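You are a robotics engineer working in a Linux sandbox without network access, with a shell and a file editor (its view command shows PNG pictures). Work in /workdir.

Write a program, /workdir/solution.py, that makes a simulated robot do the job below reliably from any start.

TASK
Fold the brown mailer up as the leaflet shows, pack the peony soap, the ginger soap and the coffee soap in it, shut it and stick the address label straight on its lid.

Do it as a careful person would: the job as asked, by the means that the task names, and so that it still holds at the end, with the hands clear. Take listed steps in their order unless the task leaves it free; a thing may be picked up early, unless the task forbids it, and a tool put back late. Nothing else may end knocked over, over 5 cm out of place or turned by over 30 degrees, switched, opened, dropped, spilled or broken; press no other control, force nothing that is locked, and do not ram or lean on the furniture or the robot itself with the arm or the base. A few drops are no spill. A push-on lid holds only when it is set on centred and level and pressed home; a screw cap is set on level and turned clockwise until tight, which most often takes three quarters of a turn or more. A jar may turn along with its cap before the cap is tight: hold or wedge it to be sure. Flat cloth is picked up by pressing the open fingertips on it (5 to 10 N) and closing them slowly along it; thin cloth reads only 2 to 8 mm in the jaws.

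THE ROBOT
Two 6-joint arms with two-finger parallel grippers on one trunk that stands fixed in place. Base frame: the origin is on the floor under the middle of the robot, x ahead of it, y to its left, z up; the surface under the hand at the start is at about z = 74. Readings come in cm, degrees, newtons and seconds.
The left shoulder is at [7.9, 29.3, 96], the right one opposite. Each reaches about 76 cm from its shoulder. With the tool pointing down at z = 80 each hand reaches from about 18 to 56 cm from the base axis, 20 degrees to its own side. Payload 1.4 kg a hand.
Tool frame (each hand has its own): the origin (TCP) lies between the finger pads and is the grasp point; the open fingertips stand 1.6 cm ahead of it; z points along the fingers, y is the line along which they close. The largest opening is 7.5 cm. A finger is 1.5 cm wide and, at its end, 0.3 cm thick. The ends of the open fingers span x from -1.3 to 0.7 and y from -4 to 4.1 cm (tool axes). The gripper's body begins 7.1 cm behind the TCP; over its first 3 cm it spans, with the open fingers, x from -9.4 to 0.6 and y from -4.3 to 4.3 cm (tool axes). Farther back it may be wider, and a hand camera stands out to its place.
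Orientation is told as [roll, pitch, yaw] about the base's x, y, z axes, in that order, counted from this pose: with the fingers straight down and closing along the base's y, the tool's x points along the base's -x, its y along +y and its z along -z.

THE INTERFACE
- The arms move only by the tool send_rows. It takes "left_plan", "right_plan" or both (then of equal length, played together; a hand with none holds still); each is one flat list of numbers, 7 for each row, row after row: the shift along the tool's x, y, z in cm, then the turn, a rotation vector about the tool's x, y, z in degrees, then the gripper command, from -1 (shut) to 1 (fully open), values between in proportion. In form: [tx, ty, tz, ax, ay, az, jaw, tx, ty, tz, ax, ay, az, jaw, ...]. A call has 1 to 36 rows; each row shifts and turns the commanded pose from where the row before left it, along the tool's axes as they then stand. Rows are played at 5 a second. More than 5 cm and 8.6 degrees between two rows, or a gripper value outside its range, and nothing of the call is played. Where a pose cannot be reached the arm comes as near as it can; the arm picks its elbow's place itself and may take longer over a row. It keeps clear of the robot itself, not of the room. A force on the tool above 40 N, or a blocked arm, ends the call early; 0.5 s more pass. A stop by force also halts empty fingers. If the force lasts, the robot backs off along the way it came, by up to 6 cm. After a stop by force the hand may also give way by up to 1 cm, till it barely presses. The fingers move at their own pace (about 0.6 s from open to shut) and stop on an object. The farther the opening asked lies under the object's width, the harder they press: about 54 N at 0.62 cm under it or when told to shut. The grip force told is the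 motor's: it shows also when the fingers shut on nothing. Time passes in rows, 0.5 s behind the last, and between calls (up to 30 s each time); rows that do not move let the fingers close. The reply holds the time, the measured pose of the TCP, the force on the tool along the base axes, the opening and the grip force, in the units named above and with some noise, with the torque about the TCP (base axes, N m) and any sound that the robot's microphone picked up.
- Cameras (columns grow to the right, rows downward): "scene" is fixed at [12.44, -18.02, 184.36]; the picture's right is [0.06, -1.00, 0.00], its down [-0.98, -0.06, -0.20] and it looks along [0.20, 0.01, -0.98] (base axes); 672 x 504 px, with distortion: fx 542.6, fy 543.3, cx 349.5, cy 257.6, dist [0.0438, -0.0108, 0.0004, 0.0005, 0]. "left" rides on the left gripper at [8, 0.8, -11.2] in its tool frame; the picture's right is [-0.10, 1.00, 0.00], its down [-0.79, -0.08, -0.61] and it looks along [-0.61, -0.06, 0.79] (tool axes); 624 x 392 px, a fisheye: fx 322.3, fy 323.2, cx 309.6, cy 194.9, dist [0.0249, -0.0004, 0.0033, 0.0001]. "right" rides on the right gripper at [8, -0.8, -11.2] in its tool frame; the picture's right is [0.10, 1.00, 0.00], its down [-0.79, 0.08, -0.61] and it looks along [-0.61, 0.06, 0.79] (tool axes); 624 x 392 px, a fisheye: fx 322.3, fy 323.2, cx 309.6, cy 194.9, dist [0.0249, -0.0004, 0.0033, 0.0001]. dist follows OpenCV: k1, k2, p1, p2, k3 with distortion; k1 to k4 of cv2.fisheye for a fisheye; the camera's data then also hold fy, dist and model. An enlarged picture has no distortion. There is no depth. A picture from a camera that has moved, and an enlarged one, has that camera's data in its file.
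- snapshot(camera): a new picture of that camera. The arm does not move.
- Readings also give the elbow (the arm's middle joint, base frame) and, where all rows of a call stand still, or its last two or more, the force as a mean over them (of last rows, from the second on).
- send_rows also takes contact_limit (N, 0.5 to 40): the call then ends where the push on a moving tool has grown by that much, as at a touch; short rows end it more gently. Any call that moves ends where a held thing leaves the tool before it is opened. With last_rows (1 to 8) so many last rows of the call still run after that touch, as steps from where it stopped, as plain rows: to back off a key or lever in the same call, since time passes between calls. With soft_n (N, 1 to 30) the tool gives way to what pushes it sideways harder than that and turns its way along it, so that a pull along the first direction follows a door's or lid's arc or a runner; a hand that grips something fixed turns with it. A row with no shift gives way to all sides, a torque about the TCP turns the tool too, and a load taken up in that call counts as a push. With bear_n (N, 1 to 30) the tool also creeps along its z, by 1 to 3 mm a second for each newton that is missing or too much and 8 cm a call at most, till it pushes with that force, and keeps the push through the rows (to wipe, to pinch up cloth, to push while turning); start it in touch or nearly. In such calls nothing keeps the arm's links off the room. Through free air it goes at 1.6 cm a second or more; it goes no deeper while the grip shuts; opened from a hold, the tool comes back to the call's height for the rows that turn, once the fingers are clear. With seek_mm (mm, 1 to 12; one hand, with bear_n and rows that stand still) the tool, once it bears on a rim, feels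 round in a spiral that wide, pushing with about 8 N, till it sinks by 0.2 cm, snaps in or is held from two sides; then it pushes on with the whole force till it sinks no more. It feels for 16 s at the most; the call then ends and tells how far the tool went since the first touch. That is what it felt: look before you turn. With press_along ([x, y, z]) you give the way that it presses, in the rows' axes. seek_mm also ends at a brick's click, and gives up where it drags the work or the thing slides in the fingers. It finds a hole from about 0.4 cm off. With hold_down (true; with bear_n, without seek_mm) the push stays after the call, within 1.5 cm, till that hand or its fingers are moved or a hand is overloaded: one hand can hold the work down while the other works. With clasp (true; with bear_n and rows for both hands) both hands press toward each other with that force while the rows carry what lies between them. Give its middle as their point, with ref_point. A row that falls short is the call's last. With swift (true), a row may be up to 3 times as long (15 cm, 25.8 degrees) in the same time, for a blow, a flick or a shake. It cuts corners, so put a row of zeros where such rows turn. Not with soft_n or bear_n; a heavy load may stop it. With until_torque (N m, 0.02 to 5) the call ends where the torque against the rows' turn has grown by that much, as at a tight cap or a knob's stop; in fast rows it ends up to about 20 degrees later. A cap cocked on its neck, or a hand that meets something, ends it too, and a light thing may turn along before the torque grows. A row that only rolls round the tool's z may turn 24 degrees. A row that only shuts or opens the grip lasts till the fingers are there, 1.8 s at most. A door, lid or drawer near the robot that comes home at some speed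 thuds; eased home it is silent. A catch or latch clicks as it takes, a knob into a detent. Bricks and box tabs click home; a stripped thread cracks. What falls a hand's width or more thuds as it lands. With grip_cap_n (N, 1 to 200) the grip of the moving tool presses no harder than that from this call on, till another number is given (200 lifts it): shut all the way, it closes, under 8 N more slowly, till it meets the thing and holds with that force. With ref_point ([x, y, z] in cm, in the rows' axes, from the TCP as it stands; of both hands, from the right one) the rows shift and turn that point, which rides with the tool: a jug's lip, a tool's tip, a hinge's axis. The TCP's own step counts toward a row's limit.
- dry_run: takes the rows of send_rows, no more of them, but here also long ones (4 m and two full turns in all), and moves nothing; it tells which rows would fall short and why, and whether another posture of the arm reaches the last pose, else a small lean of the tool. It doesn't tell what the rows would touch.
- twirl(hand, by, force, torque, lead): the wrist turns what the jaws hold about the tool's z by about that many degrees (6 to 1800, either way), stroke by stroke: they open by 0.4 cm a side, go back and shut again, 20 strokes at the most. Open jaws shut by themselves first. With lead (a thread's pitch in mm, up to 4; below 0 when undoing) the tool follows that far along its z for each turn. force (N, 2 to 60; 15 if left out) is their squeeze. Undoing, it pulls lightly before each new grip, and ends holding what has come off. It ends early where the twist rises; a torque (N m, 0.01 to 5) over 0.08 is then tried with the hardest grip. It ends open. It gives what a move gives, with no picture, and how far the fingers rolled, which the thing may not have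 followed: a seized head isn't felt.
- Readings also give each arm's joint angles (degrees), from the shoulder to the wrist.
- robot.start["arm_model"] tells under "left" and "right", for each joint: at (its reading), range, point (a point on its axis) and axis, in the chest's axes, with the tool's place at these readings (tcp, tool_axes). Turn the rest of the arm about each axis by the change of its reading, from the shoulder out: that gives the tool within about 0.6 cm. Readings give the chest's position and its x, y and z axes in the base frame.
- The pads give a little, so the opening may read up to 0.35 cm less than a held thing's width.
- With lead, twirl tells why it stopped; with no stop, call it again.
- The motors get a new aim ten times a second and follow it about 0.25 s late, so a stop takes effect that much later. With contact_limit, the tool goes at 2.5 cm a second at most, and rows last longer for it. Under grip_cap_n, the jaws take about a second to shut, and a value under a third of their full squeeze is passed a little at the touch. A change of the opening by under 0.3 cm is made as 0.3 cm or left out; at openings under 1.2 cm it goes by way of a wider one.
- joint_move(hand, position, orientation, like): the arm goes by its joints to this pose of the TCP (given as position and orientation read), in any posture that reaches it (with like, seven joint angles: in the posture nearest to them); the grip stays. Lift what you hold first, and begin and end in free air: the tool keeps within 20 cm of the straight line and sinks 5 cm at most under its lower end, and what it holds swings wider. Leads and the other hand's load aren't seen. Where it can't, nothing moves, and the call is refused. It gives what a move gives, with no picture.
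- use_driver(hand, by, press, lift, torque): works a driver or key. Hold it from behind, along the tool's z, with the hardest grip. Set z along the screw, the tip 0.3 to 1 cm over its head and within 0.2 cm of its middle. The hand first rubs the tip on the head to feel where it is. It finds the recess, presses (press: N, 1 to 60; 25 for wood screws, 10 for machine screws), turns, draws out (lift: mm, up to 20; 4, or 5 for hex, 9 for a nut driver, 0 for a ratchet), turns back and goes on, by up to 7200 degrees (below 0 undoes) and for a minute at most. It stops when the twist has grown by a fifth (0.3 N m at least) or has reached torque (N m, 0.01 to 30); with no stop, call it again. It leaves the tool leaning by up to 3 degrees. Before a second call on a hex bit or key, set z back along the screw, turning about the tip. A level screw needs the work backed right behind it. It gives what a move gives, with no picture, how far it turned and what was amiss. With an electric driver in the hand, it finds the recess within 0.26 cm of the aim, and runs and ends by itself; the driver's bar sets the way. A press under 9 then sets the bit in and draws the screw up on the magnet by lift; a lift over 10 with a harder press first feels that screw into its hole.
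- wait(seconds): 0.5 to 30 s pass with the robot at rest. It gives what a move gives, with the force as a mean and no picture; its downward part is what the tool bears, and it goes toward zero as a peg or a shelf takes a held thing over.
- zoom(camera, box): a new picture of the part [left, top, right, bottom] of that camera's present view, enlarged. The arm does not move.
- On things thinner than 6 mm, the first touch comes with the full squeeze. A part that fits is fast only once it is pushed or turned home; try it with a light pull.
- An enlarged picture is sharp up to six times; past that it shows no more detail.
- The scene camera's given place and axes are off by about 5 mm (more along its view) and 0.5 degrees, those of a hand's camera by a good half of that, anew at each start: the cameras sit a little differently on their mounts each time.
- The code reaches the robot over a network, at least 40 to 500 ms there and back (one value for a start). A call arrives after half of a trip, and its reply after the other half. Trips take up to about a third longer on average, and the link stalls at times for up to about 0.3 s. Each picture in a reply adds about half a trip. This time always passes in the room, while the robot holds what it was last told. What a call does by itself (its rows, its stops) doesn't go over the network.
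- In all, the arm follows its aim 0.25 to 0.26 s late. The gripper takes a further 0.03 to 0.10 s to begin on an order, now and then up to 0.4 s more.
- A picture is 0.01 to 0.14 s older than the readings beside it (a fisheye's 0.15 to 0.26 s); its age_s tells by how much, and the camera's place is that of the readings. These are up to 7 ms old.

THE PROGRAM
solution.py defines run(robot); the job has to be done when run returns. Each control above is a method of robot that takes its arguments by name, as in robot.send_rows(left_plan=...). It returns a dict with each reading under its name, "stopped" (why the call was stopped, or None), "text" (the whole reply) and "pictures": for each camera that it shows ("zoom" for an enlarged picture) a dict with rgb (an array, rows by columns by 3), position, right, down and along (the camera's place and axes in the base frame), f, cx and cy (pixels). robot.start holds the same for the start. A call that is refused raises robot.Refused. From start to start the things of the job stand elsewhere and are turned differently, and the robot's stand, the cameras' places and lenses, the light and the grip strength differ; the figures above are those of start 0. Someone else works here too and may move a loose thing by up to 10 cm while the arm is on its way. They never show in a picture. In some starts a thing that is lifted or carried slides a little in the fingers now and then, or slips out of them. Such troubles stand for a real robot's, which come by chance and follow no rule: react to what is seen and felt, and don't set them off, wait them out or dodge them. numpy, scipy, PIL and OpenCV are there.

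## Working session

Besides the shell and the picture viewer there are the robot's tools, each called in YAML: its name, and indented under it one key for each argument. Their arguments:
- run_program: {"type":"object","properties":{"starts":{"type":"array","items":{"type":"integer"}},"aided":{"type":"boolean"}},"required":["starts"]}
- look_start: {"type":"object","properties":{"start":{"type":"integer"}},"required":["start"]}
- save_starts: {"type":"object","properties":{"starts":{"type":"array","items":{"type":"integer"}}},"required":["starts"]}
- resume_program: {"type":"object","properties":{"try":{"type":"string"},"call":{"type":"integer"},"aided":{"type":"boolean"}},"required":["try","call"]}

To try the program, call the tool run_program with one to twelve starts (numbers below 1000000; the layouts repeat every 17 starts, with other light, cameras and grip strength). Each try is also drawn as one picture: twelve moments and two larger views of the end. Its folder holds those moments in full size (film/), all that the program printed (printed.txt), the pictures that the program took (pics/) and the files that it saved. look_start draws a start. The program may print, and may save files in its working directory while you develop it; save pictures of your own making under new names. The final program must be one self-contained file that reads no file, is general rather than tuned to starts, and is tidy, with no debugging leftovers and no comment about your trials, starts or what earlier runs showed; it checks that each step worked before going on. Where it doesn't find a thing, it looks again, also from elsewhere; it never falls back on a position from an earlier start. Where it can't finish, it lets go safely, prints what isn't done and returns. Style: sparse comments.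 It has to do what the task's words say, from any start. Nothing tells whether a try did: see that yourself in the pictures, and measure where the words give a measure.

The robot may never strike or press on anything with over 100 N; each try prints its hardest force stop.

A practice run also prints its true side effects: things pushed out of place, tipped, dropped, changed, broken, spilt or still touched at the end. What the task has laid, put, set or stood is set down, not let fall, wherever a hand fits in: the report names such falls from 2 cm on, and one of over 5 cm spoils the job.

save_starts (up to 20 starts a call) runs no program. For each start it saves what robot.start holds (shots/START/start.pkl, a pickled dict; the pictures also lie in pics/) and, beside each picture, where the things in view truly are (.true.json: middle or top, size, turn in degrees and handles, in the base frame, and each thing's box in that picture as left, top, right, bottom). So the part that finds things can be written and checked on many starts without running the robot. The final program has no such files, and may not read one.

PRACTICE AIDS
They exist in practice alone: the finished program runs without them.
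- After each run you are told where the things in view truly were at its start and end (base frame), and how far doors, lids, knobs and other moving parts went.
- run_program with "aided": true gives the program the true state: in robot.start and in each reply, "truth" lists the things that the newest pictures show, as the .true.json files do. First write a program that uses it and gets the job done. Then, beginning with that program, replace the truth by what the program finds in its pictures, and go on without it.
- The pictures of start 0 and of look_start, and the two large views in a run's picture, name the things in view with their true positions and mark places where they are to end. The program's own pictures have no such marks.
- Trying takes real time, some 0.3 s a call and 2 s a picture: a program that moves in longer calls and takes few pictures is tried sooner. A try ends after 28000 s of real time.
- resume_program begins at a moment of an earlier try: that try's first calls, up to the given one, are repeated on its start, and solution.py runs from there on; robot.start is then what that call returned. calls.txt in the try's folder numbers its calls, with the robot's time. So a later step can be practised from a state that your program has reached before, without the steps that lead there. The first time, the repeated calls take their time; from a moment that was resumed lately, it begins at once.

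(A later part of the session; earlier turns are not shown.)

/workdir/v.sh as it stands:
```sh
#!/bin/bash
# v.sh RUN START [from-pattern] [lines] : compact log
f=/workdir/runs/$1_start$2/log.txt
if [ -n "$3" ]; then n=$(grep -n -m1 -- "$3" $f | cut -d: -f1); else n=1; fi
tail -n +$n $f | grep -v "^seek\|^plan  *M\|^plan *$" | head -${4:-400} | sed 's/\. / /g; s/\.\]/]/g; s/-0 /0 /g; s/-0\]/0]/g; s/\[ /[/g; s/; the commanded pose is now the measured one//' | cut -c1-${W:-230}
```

```bash
cd /workdir && cat off.py dev.py exp/h.py exp/all.py; ls runs/096_start19 | head -80; W=170 ./v.sh 096 19 . 400 | sed -n 1,200p | cut -c1-190 | tail -90
```

```text
import glob,pickle
for _f in sorted(glob.glob('/workdir/src/[a-y]_*.py'))+['/workdir/dev.py']: exec(compile(open(_f).read(),_f,'exec'))
class FakeRobot:
    def __init__(s,i): s.start=pickle.load(open(f'/workdir/shots/{i}/start.pkl','rb'))
import builtins,json
P=builtins.print
def job_at(run,n):
    ck=max([f for f in glob.glob(f'/workdir/runs/{run}/ck_*.pkl') if int(f.split('_')[-1][:-4])<=n],key=lambda f:int(f.split('_')[-1][:-4]))
    J=Job.__new__(Job);J.__dict__.update(load(ck)[0]);return J
def pic(run,name):
    d=json.load(open(f'/workdir/runs/{run}/pics/{name}.json'));d['rgb']=cv2.imread(f'/workdir/runs/{run}/pics/{name}.png')[...,::-1].copy();return d
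# development helpers (not part of the final program)
import pickle, time as _time, json as _json, os as _os
np.set_printoptions(precision=2, suppress=True, linewidth=200)
LONG={'left front ear':'left front ear','right front ear':'right front ear','left back ear':'left back ear','right back ear':'right back ear','left outer wall':'left outer','right outer wall':'right outer','left wall top':'left top','right wall top':'right top','left inner wall':'left inner','right inner wall':'right inner','front wall':'front','back wall':'back','lid':'lid','tuck flap':'tuck','left lid wing':'left wing','right lid wing':'right wing'}
def short(n): return ''.join(w[0] for w in n.split()) if ' ' in n else n[0].upper()
def truth_of(reply): return {t['name']:t for t in reply.get('truth',[]) or []}
def true_angles(reply): return {LONG[n[13:]]:t['now'] for n,t in truth_of(reply).items() if n[13:] in LONG and 'now' in t}
def true_box(reply):
    t=truth_of(reply).get('brown mailer')
    if not t: return None
    B=on_table(*t['centre'][:2],t['yaw']+90)
    ax=[np.cross(t2['axis'],EZ) if n[13:]=='front wall' else None for n,t2 in truth_of(reply).items() if n[13:]=='front wall']
    return B
def fmt_angles(a): return ' '.join(f'{short(k)}{v:.0f}' for k,v in sorted(a.items()) if abs(v)>=.5)
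def notes_of(r): return ' '.join('|'+l[:170] for l in r.get('text','').split('\n') if l.strip() and not l.startswith(('time','left_','right_','chest','left joints','right joints','stops so far')))
def overlay(view,path=None,arms=None):
    im=np.ascontiguousarray(view.camera.rgb.copy())
    if view.hidden is not None:
        cs,_=cv2.findContours(view.hidden,cv2.RETR_LIST,cv2.CHAIN_APPROX_NONE);cv2.drawContours(im,cs,-1,(255,0,255),1)
    im=cv2.resize(im,None,fx=2,fy=2,interpolation=cv2.INTER_CUBIC)
    for uv,n,d,w in zip(*getattr(view,'last',[])):
        c=(0,255,0) if w>.2 and abs(d)<1.5 else (255,0,0)
        cv2.circle(im,tuple(np.int32((uv*2+.5)*8)),12,c,-1,cv2.LINE_AA,3)
    if path: cv2.imwrite(path,im[...,::-1])
    return im
class _P(pickle.Pickler):
    def persistent_id(s,o): return o.__name__ if isinstance(o,type) and globals().get(o.__name__) is o and o.__name__!='Rotation' else None
class _U(pickle.Unpickler):
    def persistent_load(s,n): return globals()[n]
def dump(o,p):
    with open(p,'wb') as f: _P(f).dump(o)
def load(p): return _U(open(p,'rb')).load()

def exerted(self, point=(0.3, 0, 1.6)):
    """The force at a point of the hand that best explains how far the joints are held back."""
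    J = self.jacobian(self.q)
    J = J[:3] + np.cross(J[3:].T, self.read[:3, :3] @ point).T
    behind = self.kin.solve(self.aim)[0] - self.q - self.BIAS - 0.7 * self.LAG * self.way
    return np.linalg.lstsq((J / self.STIFFNESS / self.LAG).T, behind / self.LAG, rcond=None)[0]

Arm.exerted=exerted

import builtins as _b
_LOGF=[None]
def print(*a,flush=False,show=False,**k):
    if _LOGF[0] is None: _LOGF[0]=open('log.txt','w')
    _b.print(*a,file=_LOGF[0],flush=True,**k)
    if show: _b.print(*a,**k)

class Counted:
    def __init__(s,r,n=0): s.r=r;s.n=n;s.start=r.start;s.Refused=r.Refused;s.truth=r.start.get('truth');s.known={}
    def __getattr__(s,k):
        def f(**kw):
            s.n+=1;rep=getattr(s.r,k)(**kw)
            if 'truth' in rep: s.truth=rep['truth']
            return rep
        return f
def tru(J): return {'truth':J.robot.truth}
def ckpt(J,tasks,task):
    r=J.robot;J.robot=J.arms.robot=None;J.arms.reply={k:v for k,v in J.arms.reply.items() if k!='pictures'};J.ncalls=r.n
    views=J.__dict__.pop('views',None)
    dump((J.__dict__,[(t.tries,t.mapped) for t in tasks]),f'ck_{r.n}.pkl');J.robot=J.arms.robot=r;J.views=views
    np.save(f'ck_{r.n}.npy',key_of(J.arms.reply))
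    print(f'== call {r.n} t{J.arms.reply["time"]:.0f}',task if isinstance(task,str) else ('ok' if task.done(J) else 'NOT DONE'),flush=True)
def key_of(r): return np.r_[r['time']/30,r['left_joint angles'],r['right_joint angles']]
def begin(robot):
    import glob
    tasks=all_tasks()
    if robot.start['time']<1: return Job(Counted(robot)),tasks,False
    name=min(sorted(glob.glob('/workdir/runs/*/ck_*.npy'))[::-1],key=lambda f:norm(np.load(f)-key_of(robot.start)).round(1))
    print('resumed from',name,norm(np.load(name)-key_of(robot.start)),show=True)
    J=Job.__new__(Job);d,tt=load(name[:-3]+'pkl');J.__dict__.update(d)
    J.robot=J.arms.robot=Counted(robot,J.ncalls)
    return J,tasks,name.split('runs/')[1][:-4]
def S(J,tag,hands=HANDS,finger=0):
    out=[tag]
    for h in hands:
        A=J.arms[h];s=SIDE[h];T=J.at(h);G=Step(inv(J.place)@A.goal).mirrored(s).T
        tip=vec(.3,finger*(A.width/2+.12),1.6);tg=vec(.3,finger*(A.step.opening/2+.12),1.6)
        out.append(f"{h[0]}{apply(T,tip).round(1)} e{(apply(T,tg)-apply(G,tg)).round(1)}{twist_between(G,T)[3:].round()} x{(J.place[:3,:3].T@A.exerted(tip*(1,s,1))*(1,s,1)).round()} w{A.width:.1f}"+(f" g{J.arms.reply[h+'_gripper_force']:.0f}" if J.arms.reply.get(h+'_gripper_force',0)>2 else ''))
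    t=truth_of(tru(J)).get('brown mailer')
    if t:
        D=inv(J.place)@on_table(*t['centre'][:2],t['yaw']+90)
        out.append(f"M{D[:2,3].round(1)} {heading(D):.0f}"+(f" tilt{t['tilt']} z{t['centre'][2]}" if t['tilt'] or t['centre'][2]>74.25 else ''))
    print(re.sub(r'\s+',' ',' '.join(out)),fmt_angles({k:v for k,v in true_angles(tru(J)).items() if abs(v-SHOWN.get(k,0))>1.5}),notes_of(J.arms.reply),flush=True)
    SHOWN.update({k:v for k,v in true_angles(tru(J)).items() if abs(v-SHOWN.get(k,0))>1.5})
SHOWN={}
_look=Job.look
RAW={}
_view=View.__init__
def grab(s,source,picture,arms): RAW[source]=picture;_view(s,source,picture,arms)
View.__init__=grab
_fit=Tracker.fit
def logged_fit(T,views,shapes=()):
    r=T.arms.robot;T.arms.robot=None;T.arms.reply={k:v for k,v in T.arms.reply.items() if k!='pictures'}
    if len(views)<3: dump(dict(track=T,raw={v.source:RAW[v.source] for v in views},truth=r.truth,shapes=shapes),f'look_{r.n:03d}.pkl')
    T.arms.robot=r
    found=_fit(T,views,shapes);ta=true_angles({'truth':r.truth});B=true_box({'truth':r.truth})
    print(f'  look{r.n}','%.2f'%found,spot_of(T.place).round(1),'' if B is None else (spot_of(B)-spot_of(T.place)).round(1),' '.join(f'{short(k)}{T.angles[k]:.0f}/{v:.0f}' for k,v in ta.items() if abs(v-T.angles[k])>2.5),flush=True)
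    return found
Tracker.fit=logged_fit
def cheat(J,sigma=1.5):
    J.track.expect(true_angles(tru(J)),sigma)
_corr=Arm.correct
VERB=[0]
def corr(s):
    if VERB[0]: print('   settle',s.name[0],'%.2f'%s.miss(),s.kin.solve(s.reading_for(s.goal,0.))[0]-(s.q-s.PLAY*s.push()),s.way)
    _corr(s)
Arm.correct=corr
LOG=[]
_note=Arms.note
def note(s,reply):
    _note(s,reply)
    LOG.append({h:dict(aim=s[h].aim,read=s[h].read,goal=s[h].goal,way=s[h].way,f=reply[h+'_wrist_force'],t=reply[h+'_torque'],q=reply[h+'_joint angles'],w=s[h].width) for h in HANDS})
    LOG[-1]['text']=notes_of(reply)
    if reply.get('stopped') or 'as far as' in reply['text']: print('  !!',s.robot.n,notes_of(reply),flush=True)
Arms.note=note
def allang(J,tag,srcs=('scene','left','right')):
    a={}
    for s in srcs:
        J.robot.snapshot(camera=s);a.update(true_angles(tru(J)))
    print('   ',tag,' '.join(f'{short(k)}{v:.1f}' for k,v in sorted(a.items())),flush=True)
def tab(J,hand):
    a=true_angles(tru(J));k=[hand+x for x in(' outer',' top',' inner')]
    if all(x in a for x in k):
        p=apply(fold({'left'+x[len(hand):]:a[x] for x in k})['left inner'],(0,INNER_END,CARD/2));print('      tab %.2f %.2f'%(p[1],p[2]),[a[x] for x in k],flush=True)

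def snap(J,name,*cams):
    for c in cams or ('scene','left','right'):
        cv2.imwrite(f'{name}_{c}.png',J.robot.snapshot(camera=c)['pictures'][c]['rgb'][...,::-1])
def variant():
    import fcntl
    with open('/workdir/variant.txt','r+') as f:
        fcntl.flock(f,fcntl.LOCK_EX);k=int(f.read());f.seek(0);f.write(str(k+1));f.truncate()
    return k
import traceback
def run(robot):
    job,tasks,resumed=begin(robot)
    try:
        if not resumed:
            survey(job)
            print('found',spot_of(job.place),{k:v.round(1) for k,v in job.soaps.items()},spot_of(job.label),job.room.front,job.room.left)
            ckpt(job,tasks,'survey')
        work(job,tasks)
        job.rest(*HANDS)
        print('ALL DONE',show=True)
    except Exception:
        print(traceback.format_exc());print(traceback.format_exc().strip().split('\n')[-1],show=True)
    pickle.dump(LOG,open('log.pkl','wb'))
calls.txt
ck_106.npy
ck_106.pkl
ck_116.npy
ck_116.pkl
ck_124.npy
ck_124.pkl
ck_126.npy
ck_126.pkl
ck_13.npy
ck_13.pkl
ck_136.npy
ck_136.pkl
ck_138.npy
ck_138.pkl
ck_144.npy
ck_144.pkl
ck_154.npy
ck_154.pkl
ck_164.npy
ck_164.pkl
ck_178.npy
ck_178.pkl
ck_190.npy
ck_190.pkl
ck_196.npy
ck_196.pkl
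ck_95.npy
ck_95.pkl
film
film.png
log.pkl
log.txt
look_041.pkl
look_047.pkl
look_050.pkl
look_056.pkl
look_059.pkl
look_065.pkl
look_068.pkl
look_074.pkl
look_077.pkl
look_083.pkl
look_086.pkl
look_089.pkl
look_092.pkl
look_095.pkl
look_098.pkl
look_106.pkl
look_108.pkl
look_116.pkl
look_118.pkl
look_124.pkl
look_126.pkl
look_128.pkl
look_136.pkl
look_138.pkl
look_141.pkl
look_144.pkl
look_146.pkl
look_154.pkl
look_156.pkl
look_164.pkl
look_167.pkl
look_170.pkl
look_178.pkl
look_181.pkl
look_187.pkl
look_190.pkl
look_193.pkl
look_196.pkl
pics
printed.txt
solution.py
clamp l[-9.6 -3.2 0.2] e[-0.2 0.3 0.1][1 1 0] x[0 -1 -15] w6.5 g6 M[0 -0.2] 1  
rolled l[-8 -3.7 3.3] e[0.3 -0.2 0.7][0 0 0] x[0 0 -15] w6.2 g15 M[0 -0.2] 1 F47 
  look106 0.98 [41.9 16.1  5.2] [0.1 -0.2  0.8] 
== call 106 t288 ok
* the left back ear flap would not lift way 0 ease 14 at [41.88 16.09 5.21] M[0.1 -0.2] 1  
  look108 0.72 [42  16.2  4.7] [0  -0.3  1.3] 
clamp l[8.8 13.8 0.4] e[0.2 0.2 0.3][0 0 0] x[0 0 -15] w5.1 g2 M[0 0.2] 1  
rolled l[9.1 12.4 3.1] e[0.5 0.2 0.7][1 0 -1] x[-1 -1 -10] w4.8 g10 M[0 0.2] 1 lbe56 
  look116 0.77 [42  16.7  5.8] [-0.1 -0.2  0.2] 
== call 116 t315 ok
* the left inner flap would not lift way 0 ease 14 at [42.02 16.75 5.8 ] M[-0.1 -0.2] 0  
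  look118 0.26 [42  16.7  5.9] [-0.1 -0.2  0.1] lbe22/24
  look118 0.80 [41.3 16.4  5.7] [0.6 0.1 0.3] lbe22/24
clamp l[-0.2 22 0.2] e[-0.2 0.1 0.1][0 0 0] x[0 0 -14] w6.2 g10 M[0.5 0.3] 0  
rolled l[-0.1 20.4 3.4] e[-0.1 0.3 0.4][1 1 0] x[1 -2 -10] w6.1 g11 M[0.5 0.3] 0 li59 
  look124 0.84 [41.2 16.8  5.6] [0.6 0   0.4] 
== call 124 t338 ok
* the right back ear flap would not lift way 4 ease 14 at [41.22 16.82 5.63] M[0.6 -0.1] 0  
  look126 0.02 [41.2 16.8  5.6] [0.6 0   0.4] 
  look126 0.30 [43.9 16.6  5.6] [-2.1  0.2  0.4] 
== call 126 t347 NOT DONE
* the right back ear flap would not lift way 5 ease 14 at [43.88 16.64 5.59] M[-2.1 0.4] 0  
  look128 0.24 [43.9 16.6  5.5] [-2.1  0.2  0.5] 
  look128 0.21 [46.6 19.3 -2.1] [-4.8 -2.5  8.1] 
clamp l[8.5 -13.6 1.1] e[-0.1 0 1 ][1 0 -1] x[2 -1 -18] w5.1 g4 M[-1.9 -0.3] 1  
rolled l[8.1 -11.9 3 ] e[-0.5 0.2 0.6][-1 1 -1] x[2 -3 -13] w4.8 g12 M[-1.9 -0.4] 1 rbe57 
  look136 0.34 [44.1 16.4  5.3] [-1.9 -0.8  1.7] rbe32/25
  look136 0.19 [46.2 19.3 -0.9] [-4  -3.7  7.9] rbe-1/25
== call 136 t372 ok
* the right inner flap would not lift way 5 ease 14 at [44.06 16.38 5.31] M[-1.9 -0.6] 2  
  look138 0.10 [44  16.4  5.2] [-1.8 -0.9  1.8] rbe32/25
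  look138 0.17 [46  15   4.8] [-3.8  0.5  2.2] rbe32/25
== call 138 t380 NOT DONE
plan [[36.0, 6.0, 5.0], [37.5, 12.0, -10.0], [39.0, 24.0, 5.0], [43.5, 16.0, 5.0]] M[-3.8 0.8] 2  
  look141 0.04 [46  15   4.9] [-3.8  0.5  2.1] rbe32/25
  look141 0.85 [42.1 15.8  5.6] [0.1 -0.3  1.4] rbe31/25
* the right inner flap would not lift way 5 ease 13 at [42.1 15.78 5.61] M[0.1 -0.3] 1  
  look144 0.03 [42.1 15.8  5.6] [0.1 -0.3  1.4] rbe31/25
  look144 0.22 [44.2 15   5.2] [-2   0.5  1.8] rbe31/25
== call 144 t402 NOT DONE
* the right inner flap would not lift way 5 ease 9 at [44.16 14.95 5.2 ] M[-1.9 0.7] 2  
  look146 0.15 [44.1 14.9  5.3] [-1.9  0.5  1.7] rbe31/25
  look146 0.07 [49  13.8 -7.3] [-6.8  1.6 14.3] rbe31/25
clamp l[-0.1 -21.5 1.2] e[-0.1 0.3 1.1][0 0 1] x[1 -1 -17] w6.0 M[-1.9 0.6] 2  
rolled l[-0.6 -19.3 2.7] e[-0.6 0.7 -0.3][0 3 0] x[2 -3 -12] w4.8 M[-1.9 0.4] 2  
  look154 0.09 [44.3 14   7.3] [-1.4  0.3 -0.3] ri15/1 rbe31/25
  look154 0.14 [49.5 14.9 -7.6] [-6.6 -0.6 14.6] ri18/1 rbe31/25
== call 154 t427 NOT DONE
* the right inner flap would not lift way 5 ease 11 at [49.5 14.86 -7.6 ] M[-6.5 -1.4] 15  
  look156 0.21 [49.5 14.9 -7.6] [-6.6 -0.6 14.6] ri17/1 rbe31/25
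  look156 0.24 [49.5 14.7 -6.8] [-6.6 -0.4 13.8] ri18/1 rbe31/25
clamp l[-0.1 -22.4 1.4] e[-0.1 -0.5 1.2][-2 0 0] x[1 0 -17] w6.0 M[-6.4 -1.5] 15  
rolled l[-0.5 -20.3 2.9] e[-0.5 -0.3 -0.1][0 1 -1] x[0 1 -10] w4.8 M[-6.4 -1.5] 15  
  look164 0.23 [49.3 14.2 -4.5] [-6  -0.3 13.5] ri18/1 rbe31/25
  look164 0.30 [48.4 13.9 -1 ] [-5.1 0  10 ] ri13/1 rbe31/25
== call 164 t452 NOT DONE
plan [[36.0, 6.0, 5.0], [37.5, 12.0, -10.0], [39.0, 24.0, 5.0], [43.5, 16.0, 5.0]] M[-5.1 -0.1] 10  
  look167 0.78 [43.3 14.3  7.7] [0  -0.4  1.3] rbe30/25 ri12/1
* the right inner flap would not lift way 5 ease 6 at [43.28 14.27 7.65] M[0 -0.4] 1  
  look170 0.03 [43.3 14.3  7.6] [0  -0.4  1.4] ri12/1 rbe30/25
  look170 0.13 [46.6 13.8  2.8] [-3.3  0.1  6.2] ri11/1 rbe30/25
clamp l[-0.1 -21.7 1.3] e[-0.1 0.2 1.2][0 0 0] x[1 -1 -17] w6.2 M[-3.3 0.1] 6  
rolled l[-0.5 -20 3.7] e[-0.5 0 0.7][-1 0 -1] x[1 -1 -12] w5.9 g12 M[-4 -0.6] 9 ri62 
  look178 0.18 [46.5 13.9  2.1] [-3.9 -1.2  9.9] rbe30/25
  look178 0.31 [43  13.1 12.4] [-0.4 -0.4 -0.4] ri-0/28 rbe30/25
== call 178 t494 NOT DONE
plan [[36.0, 6.0, 5.0], [37.5, 12.0, -10.0], [39.0, 24.0, 5.0], [40.5, 16.0, 5.0]] M[-0.5 -0.3] 0  
  look181 0.75 [42.5 12.9 11.7] [0.1 -0.2  0.3] ri-0/28 rbe29/25
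slid l[0.1 17.3 0.3] e[-0.2 -0.1 0 ][0 1 0] x[0 2 -5] w0.0 g40 r[-3.2 10.5 0.2] e[-0.2 0.1 -0.1][1 1 0] x[-1 -2 -5] w0.0 g43 M[-0.9 2.5] -5  
  look187 0.73 [40.9 15.2  6.5] [0.2 -0.1  0.5] ri-0/28 rbe29/25
* the right inner flap would not lift way 4 ease 10 at [40.9 15.23 6.54] M[0.2 -0.1] 0  
  look190 0.00 [40.9 15.2  6.5] [0.2 -0.1  0.5] ri-0/28 rbe29/25
  look190 0.15 [43.7 13.8 11.4] [-2.6  1.3 -4.4] ri-0/28 rbe29/25
== call 190 t526 NOT DONE
plan [[36.0, 6.0, 5.0], [37.5, 12.0, -10.0], [39.0, 24.0, 5.0], [42.0, 16.0, 5.0]] M[-2.2 1.8] -4  
  look193 0.11 [43  13.7 12 ] [-1.9  1.4 -5 ] ri1/28 rbe29/25
  look193 0.78 [41  15.3  6.4] [0.1 -0.2  0.6] ri-0/28 rbe29/25
* the right inner flap would not lift way 4 ease 11 at [40.95 15.33 6.4 ] M[0.1 -0.2] 1  
  look196 0.03 [41  15.3  6.4] [0.1 -0.2  0.6] ri-0/28 rbe29/25
  look196 0.12 [43.4 13.9 11.4] [-2.3  1.2 -4.4] ri0/28 rbe29/25
== call 196 t548 NOT DONE
Traceback (most recent call last):
  File "solution.py", line 2871, in run
    work(job,tasks)
    ~~~~^^^^^^^^^^^
  File "solution.py", line 2693, in work
    raise Failed(task.trouble)
<run_path>.Failed: the right inner flap would not lift

<run_path>.Failed: the right inner flap would not lift
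```

```bash
cd /workdir && cat src/i_move.py src/k_fold.py src/y_main.py
```

```text
PLACES = spots((33, 48, 1.5), (-8, 24, 2), (-25, 25, 5))
BASE_CORNERS = box_corners((-HALF_X, HALF_X), (-HALF_Y, HALF_Y), (0,))


def outline(shape):
    return edge_points(shape)[::5]


class Task:
    """A part of the job. It can be done in several ways; keys are the hand poses that a way depends on."""

    shape, ways, tries, tried, apart = {}, [None], 4, (), 17
    soap = mapped = None
    overhang = 0.0

    def ease(self, job, where):
        """For each way and each spot of the mailer, how much there is to spare."""
        room = np.minimum(job.room.clearance(laid_at(where, outline(self.shape))) + 0.5,
                          job.room.inset(laid_at(where, BASE_CORNERS)).min(axis=1) + self.overhang)
        return np.minimum([job.ease(self.keys(way), where, apart=self.apart) for way in self.ways], 6 * room)

    def way(self, job, spot):
        """The easiest way; those that were tried in vain count less."""
        tried = [sum(way is other for other in self.tried) for way in self.ways]
        return self.ways[np.argmax(self.ease(job, spot[None])[:, 0] - 2.5 * np.array(tried))]


def soaps_covered(job, shape, where, stuck):
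    """How many soaps would be in the way, for each spot of the mailer. Those that can't be moved count far more."""
    points = laid_at(where, np.vstack([outline(shape), (0, HALF_Y + 1 if shape else INNER_END + 2, 0)]))
    return np.sum([(soap_block(spot).distance(points).min(axis=1) < 1.8) * (20 if kind in stuck else 1)
                   for kind, spot in job.soaps.items()], axis=0)


def plan(job, tasks, stuck):
    """A spot for the mailer for each task, with room to spare and few moves. The first is None if it can stay."""
    here = spot_of(job.place)
    where = np.vstack([here, PLACES])
    apart = norm((where[:, None] - where) * (1, 1, 0.3))
    cost, onward, covered = np.zeros(len(where)), [], {}
    for task in tasks[::-1]:
        if len(task.shape) not in covered:
            covered[len(task.shape)] = 7 * soaps_covered(job, task.shape, where, stuck)
        moving = (apart > 0) * (9 + 0.15 * apart) + covered[len(task.shape)] * ((apart > 0) | (task is tasks[0]))
        if task.mapped is None:
            task.mapped = task.ease(job, PLACES).max(axis=0)
        ease = np.r_[task.ease(job, here[None]).max(), task.mapped]
        cost = cost + 0.12 * (EASY - ease) ** 2 + 8 * np.maximum(0, 4 - ease) + 0.02 * norm((where - (39, 1, 0)) * (1, 1, 0.5))
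        if job.locked and task.soap in job.soaps:
            cost = cost + 6 * np.clip(3 - soap_access(job, task.soap, where), 0, 10)
        total = cost + moving
        cost = total.min(axis=1)
        onward.append(total.argmin(axis=1))
    chosen = [0]
    for step in onward[::-1]:
        chosen.append(step[chosen[-1]])
    return where[chosen[1:]], chosen[1] != 0


def route_to(job, target):
    """Spots along a way for the mailer to a target, round whatever stands on the table."""
    start = spot_of(job.place)
    vias = spots((-9, 9, 3), (-9, 9, 3), (0, 1, 0.125))
    vias = vias * (1, 1, 0) + start + (target - start) * np.column_stack([0.5 + 0 * vias[:, :2], vias[:, 2]])
    s = np.linspace(0, 1, 13)[:, None, None]
    routes = np.swapaxes(np.vstack([start + s * (vias - start), vias + s[1:] * (target - vias)]), 0, 1)
    spare = np.minimum(job.room.clearance(laid_at(routes, outline(job.angles))),
                       job.room.inset(laid_at(routes, BASE_CORNERS)).min(axis=-1) + 2)
    lacking = np.maximum(0, np.minimum(2.5, np.linspace(spare[0, 0], spare[0, -1], spare.shape[1])) - spare)
    steps = norm(np.diff(routes, axis=1) * (1, 1, 0.35))
    return routes[np.argmin(steps.sum(axis=1) + 0.5 * (steps ** 2).sum(axis=1) + 3 * (lacking ** 2).sum(axis=1))]


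def slide_blank(job, route):
    """Slides the blank under two fingertips, as far along a route as they can take it in one stroke."""
    handles = [(0, 14), (0, -14), (1, 8), (1, -8)]
    flat = max(job.angles.values()) < 8
    if flat:
        handles += [(0, 21), (0, -21), (0, 0), (-9, 7), (-9, -7), (9, 12), (9, -12), (18, 7), (18, -7), (18, 0), (26, 0)]
    tips = laid_at(route, [(*handle, CARD) for handle in handles])
    strokes = {}
    for hand in HANDS:
        strokes[hand] = []
        for k in range(len(handles)):
            options = []
            for lean in (10, 19, 30)[:2 + flat]:
                R = tilted(0, lean, -50)
                where = tips[:, k] * (1, 1, 0)
                ease = np.minimum(job.ease([(hand, touch(0.6 * EZ, R, 0))], where), 5 * job.room.inset(where))
                options.append((np.minimum.accumulate(ease), R))
            strokes[hand].append(max(options, key=lambda option: option[0].clip(0, 8).sum()))

    def reach(pair):
        a, b = pair
        ease = np.minimum(strokes["left"][a][0], strokes["right"][b][0])
        return np.sum(np.minimum.accumulate(np.minimum(ease, 5 * (tips[:, a, 1] - tips[:, b, 1] - 19))) > 5)

    pair = max(np.ndindex(len(handles), len(handles)), key=reach)
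    count, pair = reach(pair), dict(zip(HANDS, pair))
    if count < 2:
        raise Failed("the blank lies out of reach")

    def pressing(hand, n, force=(0, 0, 0)):
        return touch(tips[n, pair[hand]], Step(pose(R=strokes[hand][pair[hand]][1])).mirrored(SIDE[hand]).T[:3, :3], 0, force=force)

    job.travel({h: job.local(h, lifted(pressing(h, 0), 9 * EZ, OPEN)) for h in HANDS})
    before = job.place
    if not job.look(*HANDS) or norm(job.place[:3, 3] - before[:3, 3]) > 2:
        return
    tips = apply(job.place @ inv(before), tips[:1]) * np.linspace(1, 0, len(tips))[:, None, None] \
        + tips - tips[:1] * np.linspace(1, 0, len(tips))[:, None, None]
    job.arms.move({h: [lifted(pressing(h, 0), z * EZ) for z in (4, 1.2)] for h in HANDS}, speed=12, rest=1)
    job.arms.move({h: [pressing(h, 0), pressing(h, 0, -5 * EZ)] for h in HANDS}, speed=4, rest=1)
    held = [apply(inv(job.place) @ job.arms[h].at, (0.3, 0, 1.6)) for h in HANDS]
    marks = np.unique(np.r_[np.arange(0, count, 3), count - 1])
    job.arms.move({h: [pressing(h, b, 2.3 * unit(tips[b, pair[h]] - tips[a, pair[h]]) - 5 * EZ) for a, b in zip(marks, marks[1:])]
                   for h in HANDS}, speed=7, rest=2)
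    S(job, 'slid', HANDS)
    ends = [apply(job.arms[h].at, (0.3, 0, 1.6)) for h in HANDS]
    turn = atan2(*(ends[0] - ends[1])[1::-1]) - atan2(*(held[0] - held[1])[1::-1])
    job.track.place = on_table(*(np.mean(ends, axis=0) - rot(EZ, turn) @ np.mean(held, axis=0))[:2], turn)
    job.arms.move({h: [Step(job.arms[h].at, 0), Step(shifted(job.arms[h].at, 3 * EZ), 0),
                       Step(shifted(job.arms[h].at, 10 * EZ), OPEN)] for h in HANDS}, speed=14, rest=2)
    job.track.may_have_moved(1, 4)
    job.look(*HANDS)


def at_side(y, z, tilt, lean, opening, force=(0, 0)):
    """The step with the inner fingertip at a place in the box's cross-section."""
    return touch((0.3 + (lean - 12) / 16, y, z), rot(EX, -tilt) @ tilted(0, lean, 0), opening, -1, (0, *force))


def astride_side(z, opening, press=0.0):
    """The step with a side wall between the fingers, leant so far that the palm reaches the wall's top."""
    return Step(at_side(10.5 - opening / 2, z, 0, 46, opening).T, opening, -press * EZ, (0.4, 0, -7))


def take_wall(job, hand):
    """Grips a locked side wall. Returns whether it is between the fingers."""
    job.travel({hand: astride_side(9.5, 4.5)})
    job.move({hand: [astride_side(6, 3.5), astride_side(2.6, 2.8)]}, speed=10, rest=1)
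    job.arms.grip({hand: 0})
    S(job, 'wall', [hand])
    return job.arms[hand].width > 0.45


def let_go(job, hands, opening=3.5, by=8 * EZ):
    steps = {h: Step(job.at(h), opening) for h in hands}
    job.move({h: [job.step(h).toward(Step(step.T, job.step(h).opening), x) for x in (0.4, 0.8, 1, 1)]
              + [step, step, lifted(step, by)] for h, step in steps.items()}, speed=14)


def oversee(job, moved=(0.6, 2), shapes=()):
    job.travel(both(OVERSEE))
    job.track.may_have_moved(*moved)
    return job.look(*HANDS, shapes=shapes)


def carry_box(job, route):
    """Slides the box along a route by a locked side wall."""
    hand = job.locked[0]
    job.rest(OTHER[hand])
    if take_wall(job, hand):
        grasp = inv(job.place) @ job.arms[hand].at
        job.arms.move({hand: [on_table(*spot) @ grasp for spot in route[6::6]]}, speed=10, spin=20, rest=2)
        job.track.place = on_table(*spot_of(job.arms[hand].at @ inv(grasp)))
    let_go(job, [hand])
    oversee(job, (1, 3))


def beside_box(away=0.0, push=0.0):
    return at_side(HALF_Y + 0.3 + away, 3.8, 22, 14, 0, (-push, 0))


def clasp_box(job, route):
    """Slides the shut box along a route between the two hands."""
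    job.travel(both(lifted(beside_box(2), 6 * EZ)))
    job.move(both([beside_box(1.5), beside_box(0.3), beside_box(), beside_box(0, 6)]), speed=8, rest=1)
    job.arms.move({h: [beside_box(0, 6).mirrored(SIDE[h]).placed(on_table(*spot)) for spot in route[6::6]] for h in HANDS},
                  speed=7, spin=15, rest=2)
    job.track.place = on_table(*route[-1])
    job.move(both([beside_box(), beside_box(2), lifted(beside_box(2), 6 * EZ)]), speed=10)
    oversee(job, (1, 3))


CREASE_LENGTH = {"front": 21, "back": 21, "lid": 19.5, "tuck": 18.4, "side": 11.6, "wing": 10.5, "ear": 6.25}


def set_by(angle):
    """The angle to which a crease springs back after being bent so far."""
    return max(0.0, 0.6 * (angle - 15))


def resistance(kind, angle, rest):
    """The torque (N cm) that holds a crease at an angle, given the angle at which it rests."""
    peak = max(angle, max(rest, 0) / 0.6 + 15)
    share = max(0.0, angle - set_by(peak)) / (peak - set_by(peak))
    return CREASE_LENGTH[kind] * np.interp(peak, (30, 55), (3.2, 1.7)) * share


def pushing(frame, edge, outward, R, finger, depth, force=0.0, away=None, opening=5.0):
    """The step in which a finger lies against the outer face of a panel, depth inside a point of its edge.

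    While the panel is still low the finger also bears on that edge, to carry it by friction.
    """
    edge = apply(frame, (*edge, CARD / 2))
    along, push = frame[:3, :3] @ vec(*outward, 0), frame[:3, 2]
    slant = min(0, wrap(atan2(R[:, 2] @ push, -R[:, 2] @ along) - 60) + 60)
    down, side = push * sin(slant) - along * cos(slant), push * cos(slant) + along * sin(slant)
    away = max(-1.0, slant / 35) if away is None else away
    tip = edge + min(depth, (edge[2] - 0.6) / max(0.1, -down[2]) if slant else depth) * down - (0.25 + away) * side
    return touch(tip, R, opening, finger, force * push - along * (force > 0) * np.interp(slant, (-35, -10), (2.5 + 0.5 * force, 0)))


def land(job, steps):
    """Brings hands down gently until they press as their steps say."""
    job.move({h: [lifted(s, 1.5 * EZ), lifted(s, 0.8 * EZ)] for h, s in steps.items()}, speed=8, rest=1)
    job.arms.settle(*steps)
    job.move({h: [lifted(s, z * EZ) for z in (0.4, 0.1, -0.2)] + [lifted(s, 0).toward(s, x) for x in (0.3, 0.6, 1)]
              for h, s in steps.items()})


def stand_back(job):
    job.travel(both(PARK))


class Pry(Task):
    """Clamps a flap between a fingertip in its crease and one beyond its edge and rolls it up, till it stays up enough.

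    A way is the hand, a point of the crease, the direction of the flap and the hand's posture.
    """

    tries = 7

    def __init__(self, name, kind, length, angle, enough, ways):
        self.name, self.kind, self.length, self.angle, self.enough, self.ways = name, kind, length, angle, enough, ways
        self.trouble = f"the {name} flap would not lift"
        self.clamp = max(13, 1.9 * resistance(kind, 15, 0) / length)

    def rolled(self, way, angle, opening, press=0.0, offset=(0, 0)):
        _, hinge, outward, R = way
        outward = vec(*outward, 0)
        tip = vec(*hinge, CARD) + offset[0] * outward + offset[1] * EZ
        return touch(tip, rot(np.cross(outward, EZ), angle - 2) @ R, opening, -np.sign(R[:, 1] @ outward), -press * EZ)

    def down(self, way):
        return self.rolled(way, -0.3, min(OPEN, self.length + 1.2), offset=(-0.35, 0))

    def keys(self, way):
        return [(way[0], step) for step in (self.down(way), lifted(self.down(way), 7 * EZ), self.rolled(way, self.angle, self.length))]

    def done(self, job):
        return job.angles[self.name] > self.enough

    def attempt(self, job, way):
        hand, rest, down = way[0], job.angles[self.name], self.down(way)
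        press = 18 + 2 * (self.tries % 3)

        def clamped(angle):
            step = self.rolled(way, angle, self.length - 0.3, np.interp(angle, (15, 35), (press, 0.9 * self.clamp)))
            step.opening -= 0.3 + min(angle / 10, 1)
            return step

        job.rest(OTHER[hand])
        job.travel({hand: lifted(down, (2.5 + self.length * sin(rest)) * EZ)})
        if not job.look(hand) or norm(job.step(hand).T[:2, 3] - down.T[:2, 3]) > 2:
            return
        turns = [a for a in (0, 0, 1, 2, 4, 7, *sweep(10, self.angle, 5)) if a < 25 or job.margin(hand, clamped(a)) > 2]
        land(job, {hand: Step(down.T, down.opening, (0, 0, -12))})
        job.move({hand: Step(down.T, self.length - 0.4, (0, 0, -12))}, rest=5, grip_cap_n=20)
        S(job, 'clamp', [hand])
        job.move({hand: [clamped(a) for a in turns]}, grip_cap_n=self.clamp)
        S(job, 'rolled', [hand])
        if self.kind == "front" and rest < 8:
            loose = [self.rolled(way, a, OPEN, 0.9 * self.clamp) for a in (turns[-1], turns[-1], 3)]
            job.move({hand: loose + [clamped(a) for a in (3, 3, 3, *turns[4:])]})
        job.move({hand: [self.rolled(way, turns[-1], OPEN, offset=(0, 0.3)), self.rolled(way, 27, OPEN, offset=(0, 2)),
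                         lifted(down, 7 * EZ, OPEN)]}, rest=2, grip_cap_n=200)
        job.track.may_have_moved(0.4, 1.5)
        job.measure(hand, self.name, np.arange(0, 46, 3))


def pry_front():
    ways = [(hand, (-HALF_X, y), (-1, 0), tilted(-90, lean, -90)) for hand in HANDS for y in (6, -3.5) for lean in (12, 20, 27)]
    return Pry("front", "front", WALL, 48, 17, ways)


def sideways(side, x, y, leans):
    return [(hand, (x, sign * y), (0, sign), tilted(0, lean, 0)) for hand, sign in ((side, 1), (OTHER[side], -1)) for lean in leans]


def pry_side(side):
    return Pry(side + " inner", "side", INNER_END - INNER_Y, 60, 18, sideways(side, 0, INNER_Y, (10, 18, 26)))


def pry_back_ear(side):
    return Pry(side + " back ear", "ear", EAR_END - EAR_Y, 55, 14, sideways(side, 8.6, EAR_Y, (15, 22, 28)))


class PushOver(Task):
    """Folds a raised flap right over with one finger, so that it springs back to upright, while the other hand holds the base.

    A way is the hand, its posture and the other hand's step.
    """

    apart = 18.5

    def __init__(self, name, kind, edge, outward, angle, depth, enough, ways):
        self.name, self.kind, self.edge, self.outward, self.angle, self.depth = name, kind, edge, outward, angle, depth
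        self.enough, self.ways, self.trouble = enough, ways, f"the {name} would not stand up"
< truncated lines 313-357 >
...)))} for a in np.arange(0, 100, 4)])


def on_base(x, lean, opening, yaw=0):
    return touch((x, 5.5, CARD), tilted(yaw, lean, yaw), opening, force=(0, 0, -22))


def stand_front():
    ways = [(hand, rot(EY, -lean) @ tilted(-90, 27, -90), on_base(3.8, holder, OPEN))
            for holder in (5, 14) for hand in HANDS for lean in (23, 30)]
    return PushOver("front", "front", (-HALF_X - WALL, 6.5), (-1, 0), 170, 1.8, 72, ways)


def stand_back_ear(side):
    holders = on_base(1, 5, 5), on_base(1, 14, 5), on_base(1.5, 22, 5, -60), on_base(1.5, 30, 5, -60)
    ways = [(side, rot(EY, -lean) @ tilted(0, 30, -50), holder) for holder in holders for lean in (0, 8, 15)]
    return PushOver(side + " back ear", "ear", (8.7, EAR_END), (0, 1), 168, 1.6, 78, ways)


def on_front(angle, y, height, force=(0, 0, 0), opening=0.0, lean=20):
    """The step that has the front wall between the fingertips, at a height along the wall."""
    wall = fold({"front": angle})["front"]
    return touch(apply(wall, (-HALF_X - height, y, CARD / 2)), rot(EY, angle - 90) @ tilted(-90, lean, -90), opening, force=force)


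def behind_front_ear(angle, force=0.0, away=0.0):
    ear = fold({"front": 88, "left front ear": angle})["left front ear"]
    behind = np.interp(angle, (-45, 0, 40, 90), (3.0, 2.4, 1.7, 0.45)) + away
    return touch(apply(ear, (-HALF_X - 3.8, EAR_Y + 3.4, CARD / 2 - behind)), tilted(0, 12, -90), 0, force=force * ear[:3, 2])


class TurnInFrontEar(Task):
    """Swings an ear of the standing front wall inward, while the other hand holds that wall."""

    def __init__(self, side):
        self.hand, self.name, self.trouble = side, side + " front ear", f"the {side} front ear would not stay in"

    def keys(self, way):
        ear = [lifted(behind_front_ear(-45), 7 * EZ)] + [behind_front_ear(a) for a in (-45, 60, 172)]
        return [(self.hand, step) for step in ear] + [(OTHER[self.hand], on_front(88, 5.5, z)) for z in (4.3, 9)]

    def done(self, job):
        return job.angles[self.name] > 78

    def attempt(self, job, way):
        hand, holder = self.hand, OTHER[self.hand]
        wall, rest = job.angles["front"], job.angles[self.name]
        stand_back(job)
        job.travel({holder: on_front(wall, 5.5, 9, opening=3)})
        job.move({holder: on_front(wall, 5.5, 4.3, opening=3)}, speed=10, rest=1)
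        job.arms.grip({holder: 0})
        job.move({holder: on_front(88, 5.5, 4.3, (0, 0, -10))}, speed=5, rest=1)
        start = behind_front_ear(rest, away=1.0)
        job.travel({hand: lifted(start, 5 * EZ)})
        job.move({hand: start}, speed=10, rest=1)
        job.move({hand: [behind_front_ear(a, resistance("ear", a, rest) / 3.0) for a in sweep(rest, 172)]}, speed=8, rest=1)
        S(job, 'over')
        back = [behind_front_ear(a, resistance("ear", a, 93) / 3.4) for a in sweep(170, 93, 15)]
        clear = behind_front_ear(85, away=0.8)
        job.move({hand: back + [clear, lifted(clear, 5 * EZ)]}, speed=12)
        job.move({holder: [on_front(wall, 5.5, 4.3), on_front(wall, 5.5, 4.3, opening=3), on_front(wall, 5.5, 9, opening=3)]}, speed=12)
        stand_back(job)
        job.track.may_have_moved(0.5, 2)
        job.look(*HANDS, shapes=[{self.name: a} for a in np.arange(-52, 100, 6)])


def on_back_ear(stage, angle, opening=0.0, press=0.0):
    """The step that has a standing back ear between the fingers: taken at one angle of the back wall, turned to another."""
    _, start, _, lean = stage
    along, out = (np.interp(start, (0, 29, 58), values) for values in ((2.8, 2.6, 3.7), (2.7, 2.4, 3.0)))
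    tip = apply(fold({"back": start, "left back ear": 90})["left back ear"], (HALF_X + along, EAR_Y + out, CARD / 2))
    hinge = vec(HALF_X, EAR_Y, CARD / 2)
    T = turn_about(hinge, -EY, angle - start) @ touch(tip, tilted(0, max(lean, start - 55), 0)).T
    torque = resistance("back", angle, 0) if press else 0
    return Step(T, opening, -press * EZ, apply(inv(T), hinge), -torque * EY)


def stages_of(way, rest):
    """Hand, first and last angle and lean for each stage of raising the back wall."""
    hands, shares, leans = zip(*way)
    angles = rest + (87 - rest) * vec(0, *shares)
    return list(zip(hands, angles, angles[1:], leans))


def raise_back(job, stages, held):
    """Lifts the back wall by its ears, hand over hand. The last hand goes on holding it, and with it the blank."""
    job.travel({stage[0]: lifted(on_back_ear(stage, stage[1], 3.5), 5 * EZ) for stage in stages[:2 - held]})
    for stage in stages:
        hand, start, end, _ = stage
        job.move({hand: [lifted(on_back_ear(stage, start, 3.5), 5 * EZ), on_back_ear(stage, start, 3.5)]}, speed=12, rest=1)
        job.arms.settle(hand)
        job.arms.grip({hand: 0})
        if held:
            holder = job.step(OTHER[hand])
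            free, shares = Step(holder.T, 3.5), (0.3, 0.6, 0.9, 1)
            job.move({hand: [on_back_ear(stage, start).toward(on_back_ear(stage, start, press=14), x) for x in shares],
                      OTHER[hand]: [holder.toward(Step(holder.T, 0), x) for x in shares] + [free] * 3 + [backed(free, 5)]}, speed=12)
        job.move({hand: [on_back_ear(stage, a, press=15) for a in (start, *sweep(start, end, 6))]}, rest=1)
        S(job, 'raised', [hand])
        held = True
    job.travel({"left": lifted(OVERSEE, vec(2, 2, -1), 0)})
    job.track.may_have_moved(0.8, 1.5)
    job.track.expect({"back": 87}, 5)
    return job.measure("left", "back", np.arange(30, 94, 4))


def roll_side(job, hand):
    """Carries a side wall up, rolls its inner wall over the ears and presses on the top till the tabs click."""
    low = min(2.0, 0.3 + 3.3 * sin(job.angles[hand + " inner"]))
    start = at_side(25.1, low, 45, 12, 0)
    job.travel({hand: lifted(start, 0.7 * EY + 5 * EZ)})
    job.move({hand: [lifted(start, 0.7 * EY + 2 * EZ), start]}, speed=8, rest=1)
    job.arms.settle(hand)
    job.move({hand: [at_side(23.2, low, 45, 12, 0), at_side(19.9, 1.7, 45, 12, 0)]}, speed=6, rest=1)
    arc = []
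    for a in sweep(14, 104, 6):
        reach = np.interp(a, (14, 50, 104), (9.2, 8.9, 8.3))
        lean, opening = np.interp(a, (14, 85), (12, 38)), np.interp(a, (35, 75), (0, 4.5))
        arc.append(at_side(HALF_Y + reach * cos(a), 0.14 + reach * sin(a), 45, lean, opening,
                           resistance("side", a - 8, 0) / 10 * vec(-sin(a), cos(a))))
    job.move({hand: arc}, speed=8, rest=1)
    S(job, 'arc', [hand], -1)
    job.move({hand: [at_side(6.9, 8.0, 35, 39, 4.9, (-2, -3)), at_side(6.2, 6.1, 15, 41, 5.0, (-2, -4)),
                     at_side(6.7, 4.3, 5, 44, 4.4, (-2, -3))]}, speed=5, rest=1)
    S(job, 'roll', [hand], -1)
    job.arms.sounds = ""
    job.move({hand: [at_side(8.0, 3.2, 0, 46, 3.0, (-2, -3)), astride_side(2.6, 1.5, 1), astride_side(2.0, 1.3, 5)]}, speed=5)
    S(job, 'roll', [hand], -1)


def feel_side(job, hand):
    """Pinches a side wall and sets the estimate of the box by the hand, which has yielded to it."""
    job.move({hand: [astride_side(1.7, 0, 5)] * 4})
    S(job, 'felt', [hand], -1)
    grasp = lifted(astride_side(1.7, 0), 0.15 * EY).mirrored(SIDE[hand]).T
    job.track.place = on_table(*spot_of(job.arms[hand].at @ inv(grasp)))


def press_top(job, hand, press, out=0.3, spread=0.0):
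    """Sets the inner wall's tabs over their slots, without pinching, presses on the top of the side and lets it slip on."""
    def pressing(opening, force):
        step = astride_side(1.7, opening, force).placed(pose(out * EY))
        step.load += Step(step.T, force=spread * EY).load
        return step

    job.move({hand: [astride_side(1.7, 1.4, 6)] * 2 + [pressing(0.98, x) for x in (6, 6, *sweep(6, press, 5))]}, rest=2)
    S(job, 'press', [hand], -1)
    tab(job, hand)
    job.move({hand: [astride_side(1.7, 1.35, x) for x in (press, press, *sweep(press, 8, 12))]})
    S(job, 'release', [hand], -1)


def lock_side(job, hand):
    """Works the top of a side down, gently at first, till its tabs click, and seats it."""
    gentle = [(14, 0.3), (14, 0), (14, 0, 4), (16, 0.3, 3), (16, 0, 5)]
    for manner in gentle + [(24, 0.3), (30, 0.1), (32, 0.45), (18, 0.1, 4), (32, 0)]:
        press_top(job, hand, *manner)
        if job.arms.sounds.count("click") >= 2:
            press_top(job, hand, 24)
            job.locked.append(hand)
            job.track.expect({name: 90 for name in BOX if name.startswith(hand)}, 0.3)
            job.track.expect({"front": 89.5, "back": 89.5}, 1)
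            break
    job.move({hand: astride_side(1.7, 1.35, 3)}, rest=1)


def side_keys(hand):
    return [(hand, step) for step in (at_side(25.8, 8, 45, 12, 0), at_side(25.8, 2, 45, 12, 0), at_side(25.1, 1.2, 45, 12, 0),
                                      at_side(8.8, 8.2, 45, 38, 4.5), at_side(6.2, 6.1, 15, 41, 5), astride_side(1.7, 1.3),
                                      astride_side(9.5, 3.5), lifted(astride_side(7, 1.3), -6 * EX))]


def close_side(job, hand):
    """Rolls and locks a side while the other hand holds the box; where the tabs don't take, it begins again."""
    for _ in range(3):
        roll_side(job, hand)
        feel_side(job, hand)
        lock_side(job, hand)
        let_go(job, [hand])
        if hand in job.locked:
            return
        job.travel({hand: lifted(OVERSEE, vec(2, 4, 1), 0)})
        job.track.may_have_moved(0.5, 2)
        job.look(hand, shapes=[{hand + " outer": outer, hand + " top": top, hand + " inner": inner}
                               for outer in (0, 20, 35, 50, 65) for top in (0, 20, 40) for inner in (25, 65)])


class FirstSide(Task):
    """Raises the back wall and locks the left side over the ears."""

    trouble, overhang = "the left side did not lock", 2.0
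    ways = [[("right", 1 / 3, lean), ("left", 2 / 3, 3), ("right", 1, 3)] for lean in (3, 9)]
    ways += [[("left", 0.55, first), ("right", 1, second)] for first in (-12, -5) for second in (0, 6)]

    def keys(self, way):
        return side_keys("left") + [(stage[0], step) for stage in stages_of(way, 0) for step in (
            lifted(on_back_ear(stage, stage[1], 3.5), 5 * EZ), on_back_ear(stage, stage[1]), on_back_ear(stage, stage[2]))]

    def done(self, job):
        return "left" in job.locked

    def attempt(self, job, way):
        stand_back(job)
        angle = raise_back(job, stages_of(way, job.angles["back"]), False)
        for _ in range(2):
            if angle < 80:
                angle = raise_back(job, stages_of([("left", 0.5, 3), ("right", 1, 3)], angle), True)
        if angle >= 80:
            close_side(job, "left")
        let_go(job, ["right"], by=vec(-4, 0, 7))
        if not self.done(job):
            raise Failed(self.trouble)
        oversee(job)


class SecondSide(Task):
    """Locks the right side, while the left hand holds the box by its finished wall."""

    trouble, tries = "the right side did not lock", 2
    shape = {name: angle for name, angle in BOX.items() if name not in ("right outer", "right top", "right inner")}

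    def keys(self, way):
        return side_keys("right") + [("left", astride_side(z, 3)) for z in (1.7, 9.5)]

    def done(self, job):
        return "right" in job.locked

    def attempt(self, job, way):
        job.travel({"right": OVERSEE})
        if take_wall(job, "left"):
            job.move({"left": Step(job.at("left"), 0, -12 * EZ, (0.4, 0, -4))}, rest=2)
            job.track.may_have_moved(0.4, 1.5)
            job.look("right")
            close_side(job, "right")
            job.move({"left": [Step(job.at("left"), 0), astride_side(2.6, 1.4), astride_side(2.0, 1.4, 3)]}, speed=5)
            press_top(job, "left", 26)
            job.move({"left": astride_side(1.7, 1.35, 3)}, rest=1)
        let_go(job, ["left"])
        oversee(job)


def all_tasks():
    tasks = [pry_front()] + [pry(side) for side in HANDS for pry in (pry_back_ear, pry_side)] + [stand_front()]
    tasks += [TurnInFrontEar(side) for side in HANDS] + [stand_back_ear(side) for side in HANDS]
    return tasks + [FirstSide(), SecondSide()] + [Pack(kind) for kind in SOAPS] + [TuckIn(), PressLid(), Label()]


def free_hands(job):
    """Sets down a soap that is held, lets go of everything and lifts the hands clear."""
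    arms = job.arms
    for hand in HANDS:
        arms.anchor(hand)
    if arms["left"].step.opening == 0 and holds_soap(job):
        T = arms["left"].at
        arms.move({"left": shifted(T, (TABLE + 1.5 - T[2, 3]) * EZ)}, speed=5, contact_limit=10)
    loose = {h: Step(arms[h].at, min(OPEN, arms[h].width + 2)) for h in HANDS}
    arms.move({h: [step] * 3 + [lifted(step, EZ * max(2, TABLE + 16 - step.T[2, 3]))] for h, step in loose.items()},
              speed=8, grip_cap_n=200)
    arms.move({h: Step(shifted(arms[h].goal, SIDE[h] * 6 * EY), OPEN) for h in HANDS})


def search_mailer(job):
    """Looks for the mailer from high up, from one place after another."""
    views = []
    for step in SURVEY[1:]:
        job.arms.move({h: lifted(step, 6 * EZ).mirrored(SIDE[h]) for h in HANDS}, rest=3)
        views += [job.picture(h) for h in HANDS]
        spot, score = find_mailer(views, job.angles)
        if score > 0.4 and abs(wrap(spot[2] - heading(job.place))) < 60:
            job.track.place = on_table(*spot)
            job.track.may_have_moved(1.5, 4)
            job.track.fit(views)
            return
    raise Failed("the mailer was not found")


def work(job, tasks):
    """Tries the first task that isn't done, till none is left."""
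    while todo := [task for task in tasks if not task.done(job)]:
        task = todo[0]
        if task.tries == 0:
            raise Failed(task.trouble)
        task.tries -= 1
        try:
            make_room(job, todo)
            if not job.calibrated:
                calibrate(job)
                ckpt(job, tasks, 'calibrated')
            way = task.way(job, spot_of(job.place))
            S(job, f'* {task.trouble} way {[w is way for w in task.ways].index(True)} ease {task.ease(job, spot_of(job.place)[None]).max():.0f} at {spot_of(job.place)}', [])
            task.tried += (way,)
            task.attempt(job, way)
        except (Lost, job.robot.Refused):
            S(job, '!! ' + __import__("traceback").format_exc(), [])
            free_hands(job)
            search_mailer(job)
        ckpt(job, tasks, task)


def report(job):
    undone = ["folding the mailer"] * (len(job.locked) < 2) + [f"packing the {kind} soap" for kind in SOAPS if kind not in job.packed]
    undone += ["shutting the lid"] * (not PressLid().done(job)) + ["sticking the label on"] * (not job.labelled)
    print(f"Not done: {', '.join(undone)}." if undone else "The mailer is folded, packed, shut and labelled.")


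def run(robot):
    job = Job(robot)
    try:
        survey(job)
        work(job, all_tasks())
        job.rest(*HANDS)
    except (Failed, robot.Refused) as trouble:
        print(f"Stopped: {trouble}.")
        with contextlib.suppress(robot.Refused):
            free_hands(job)
    report(job)
```

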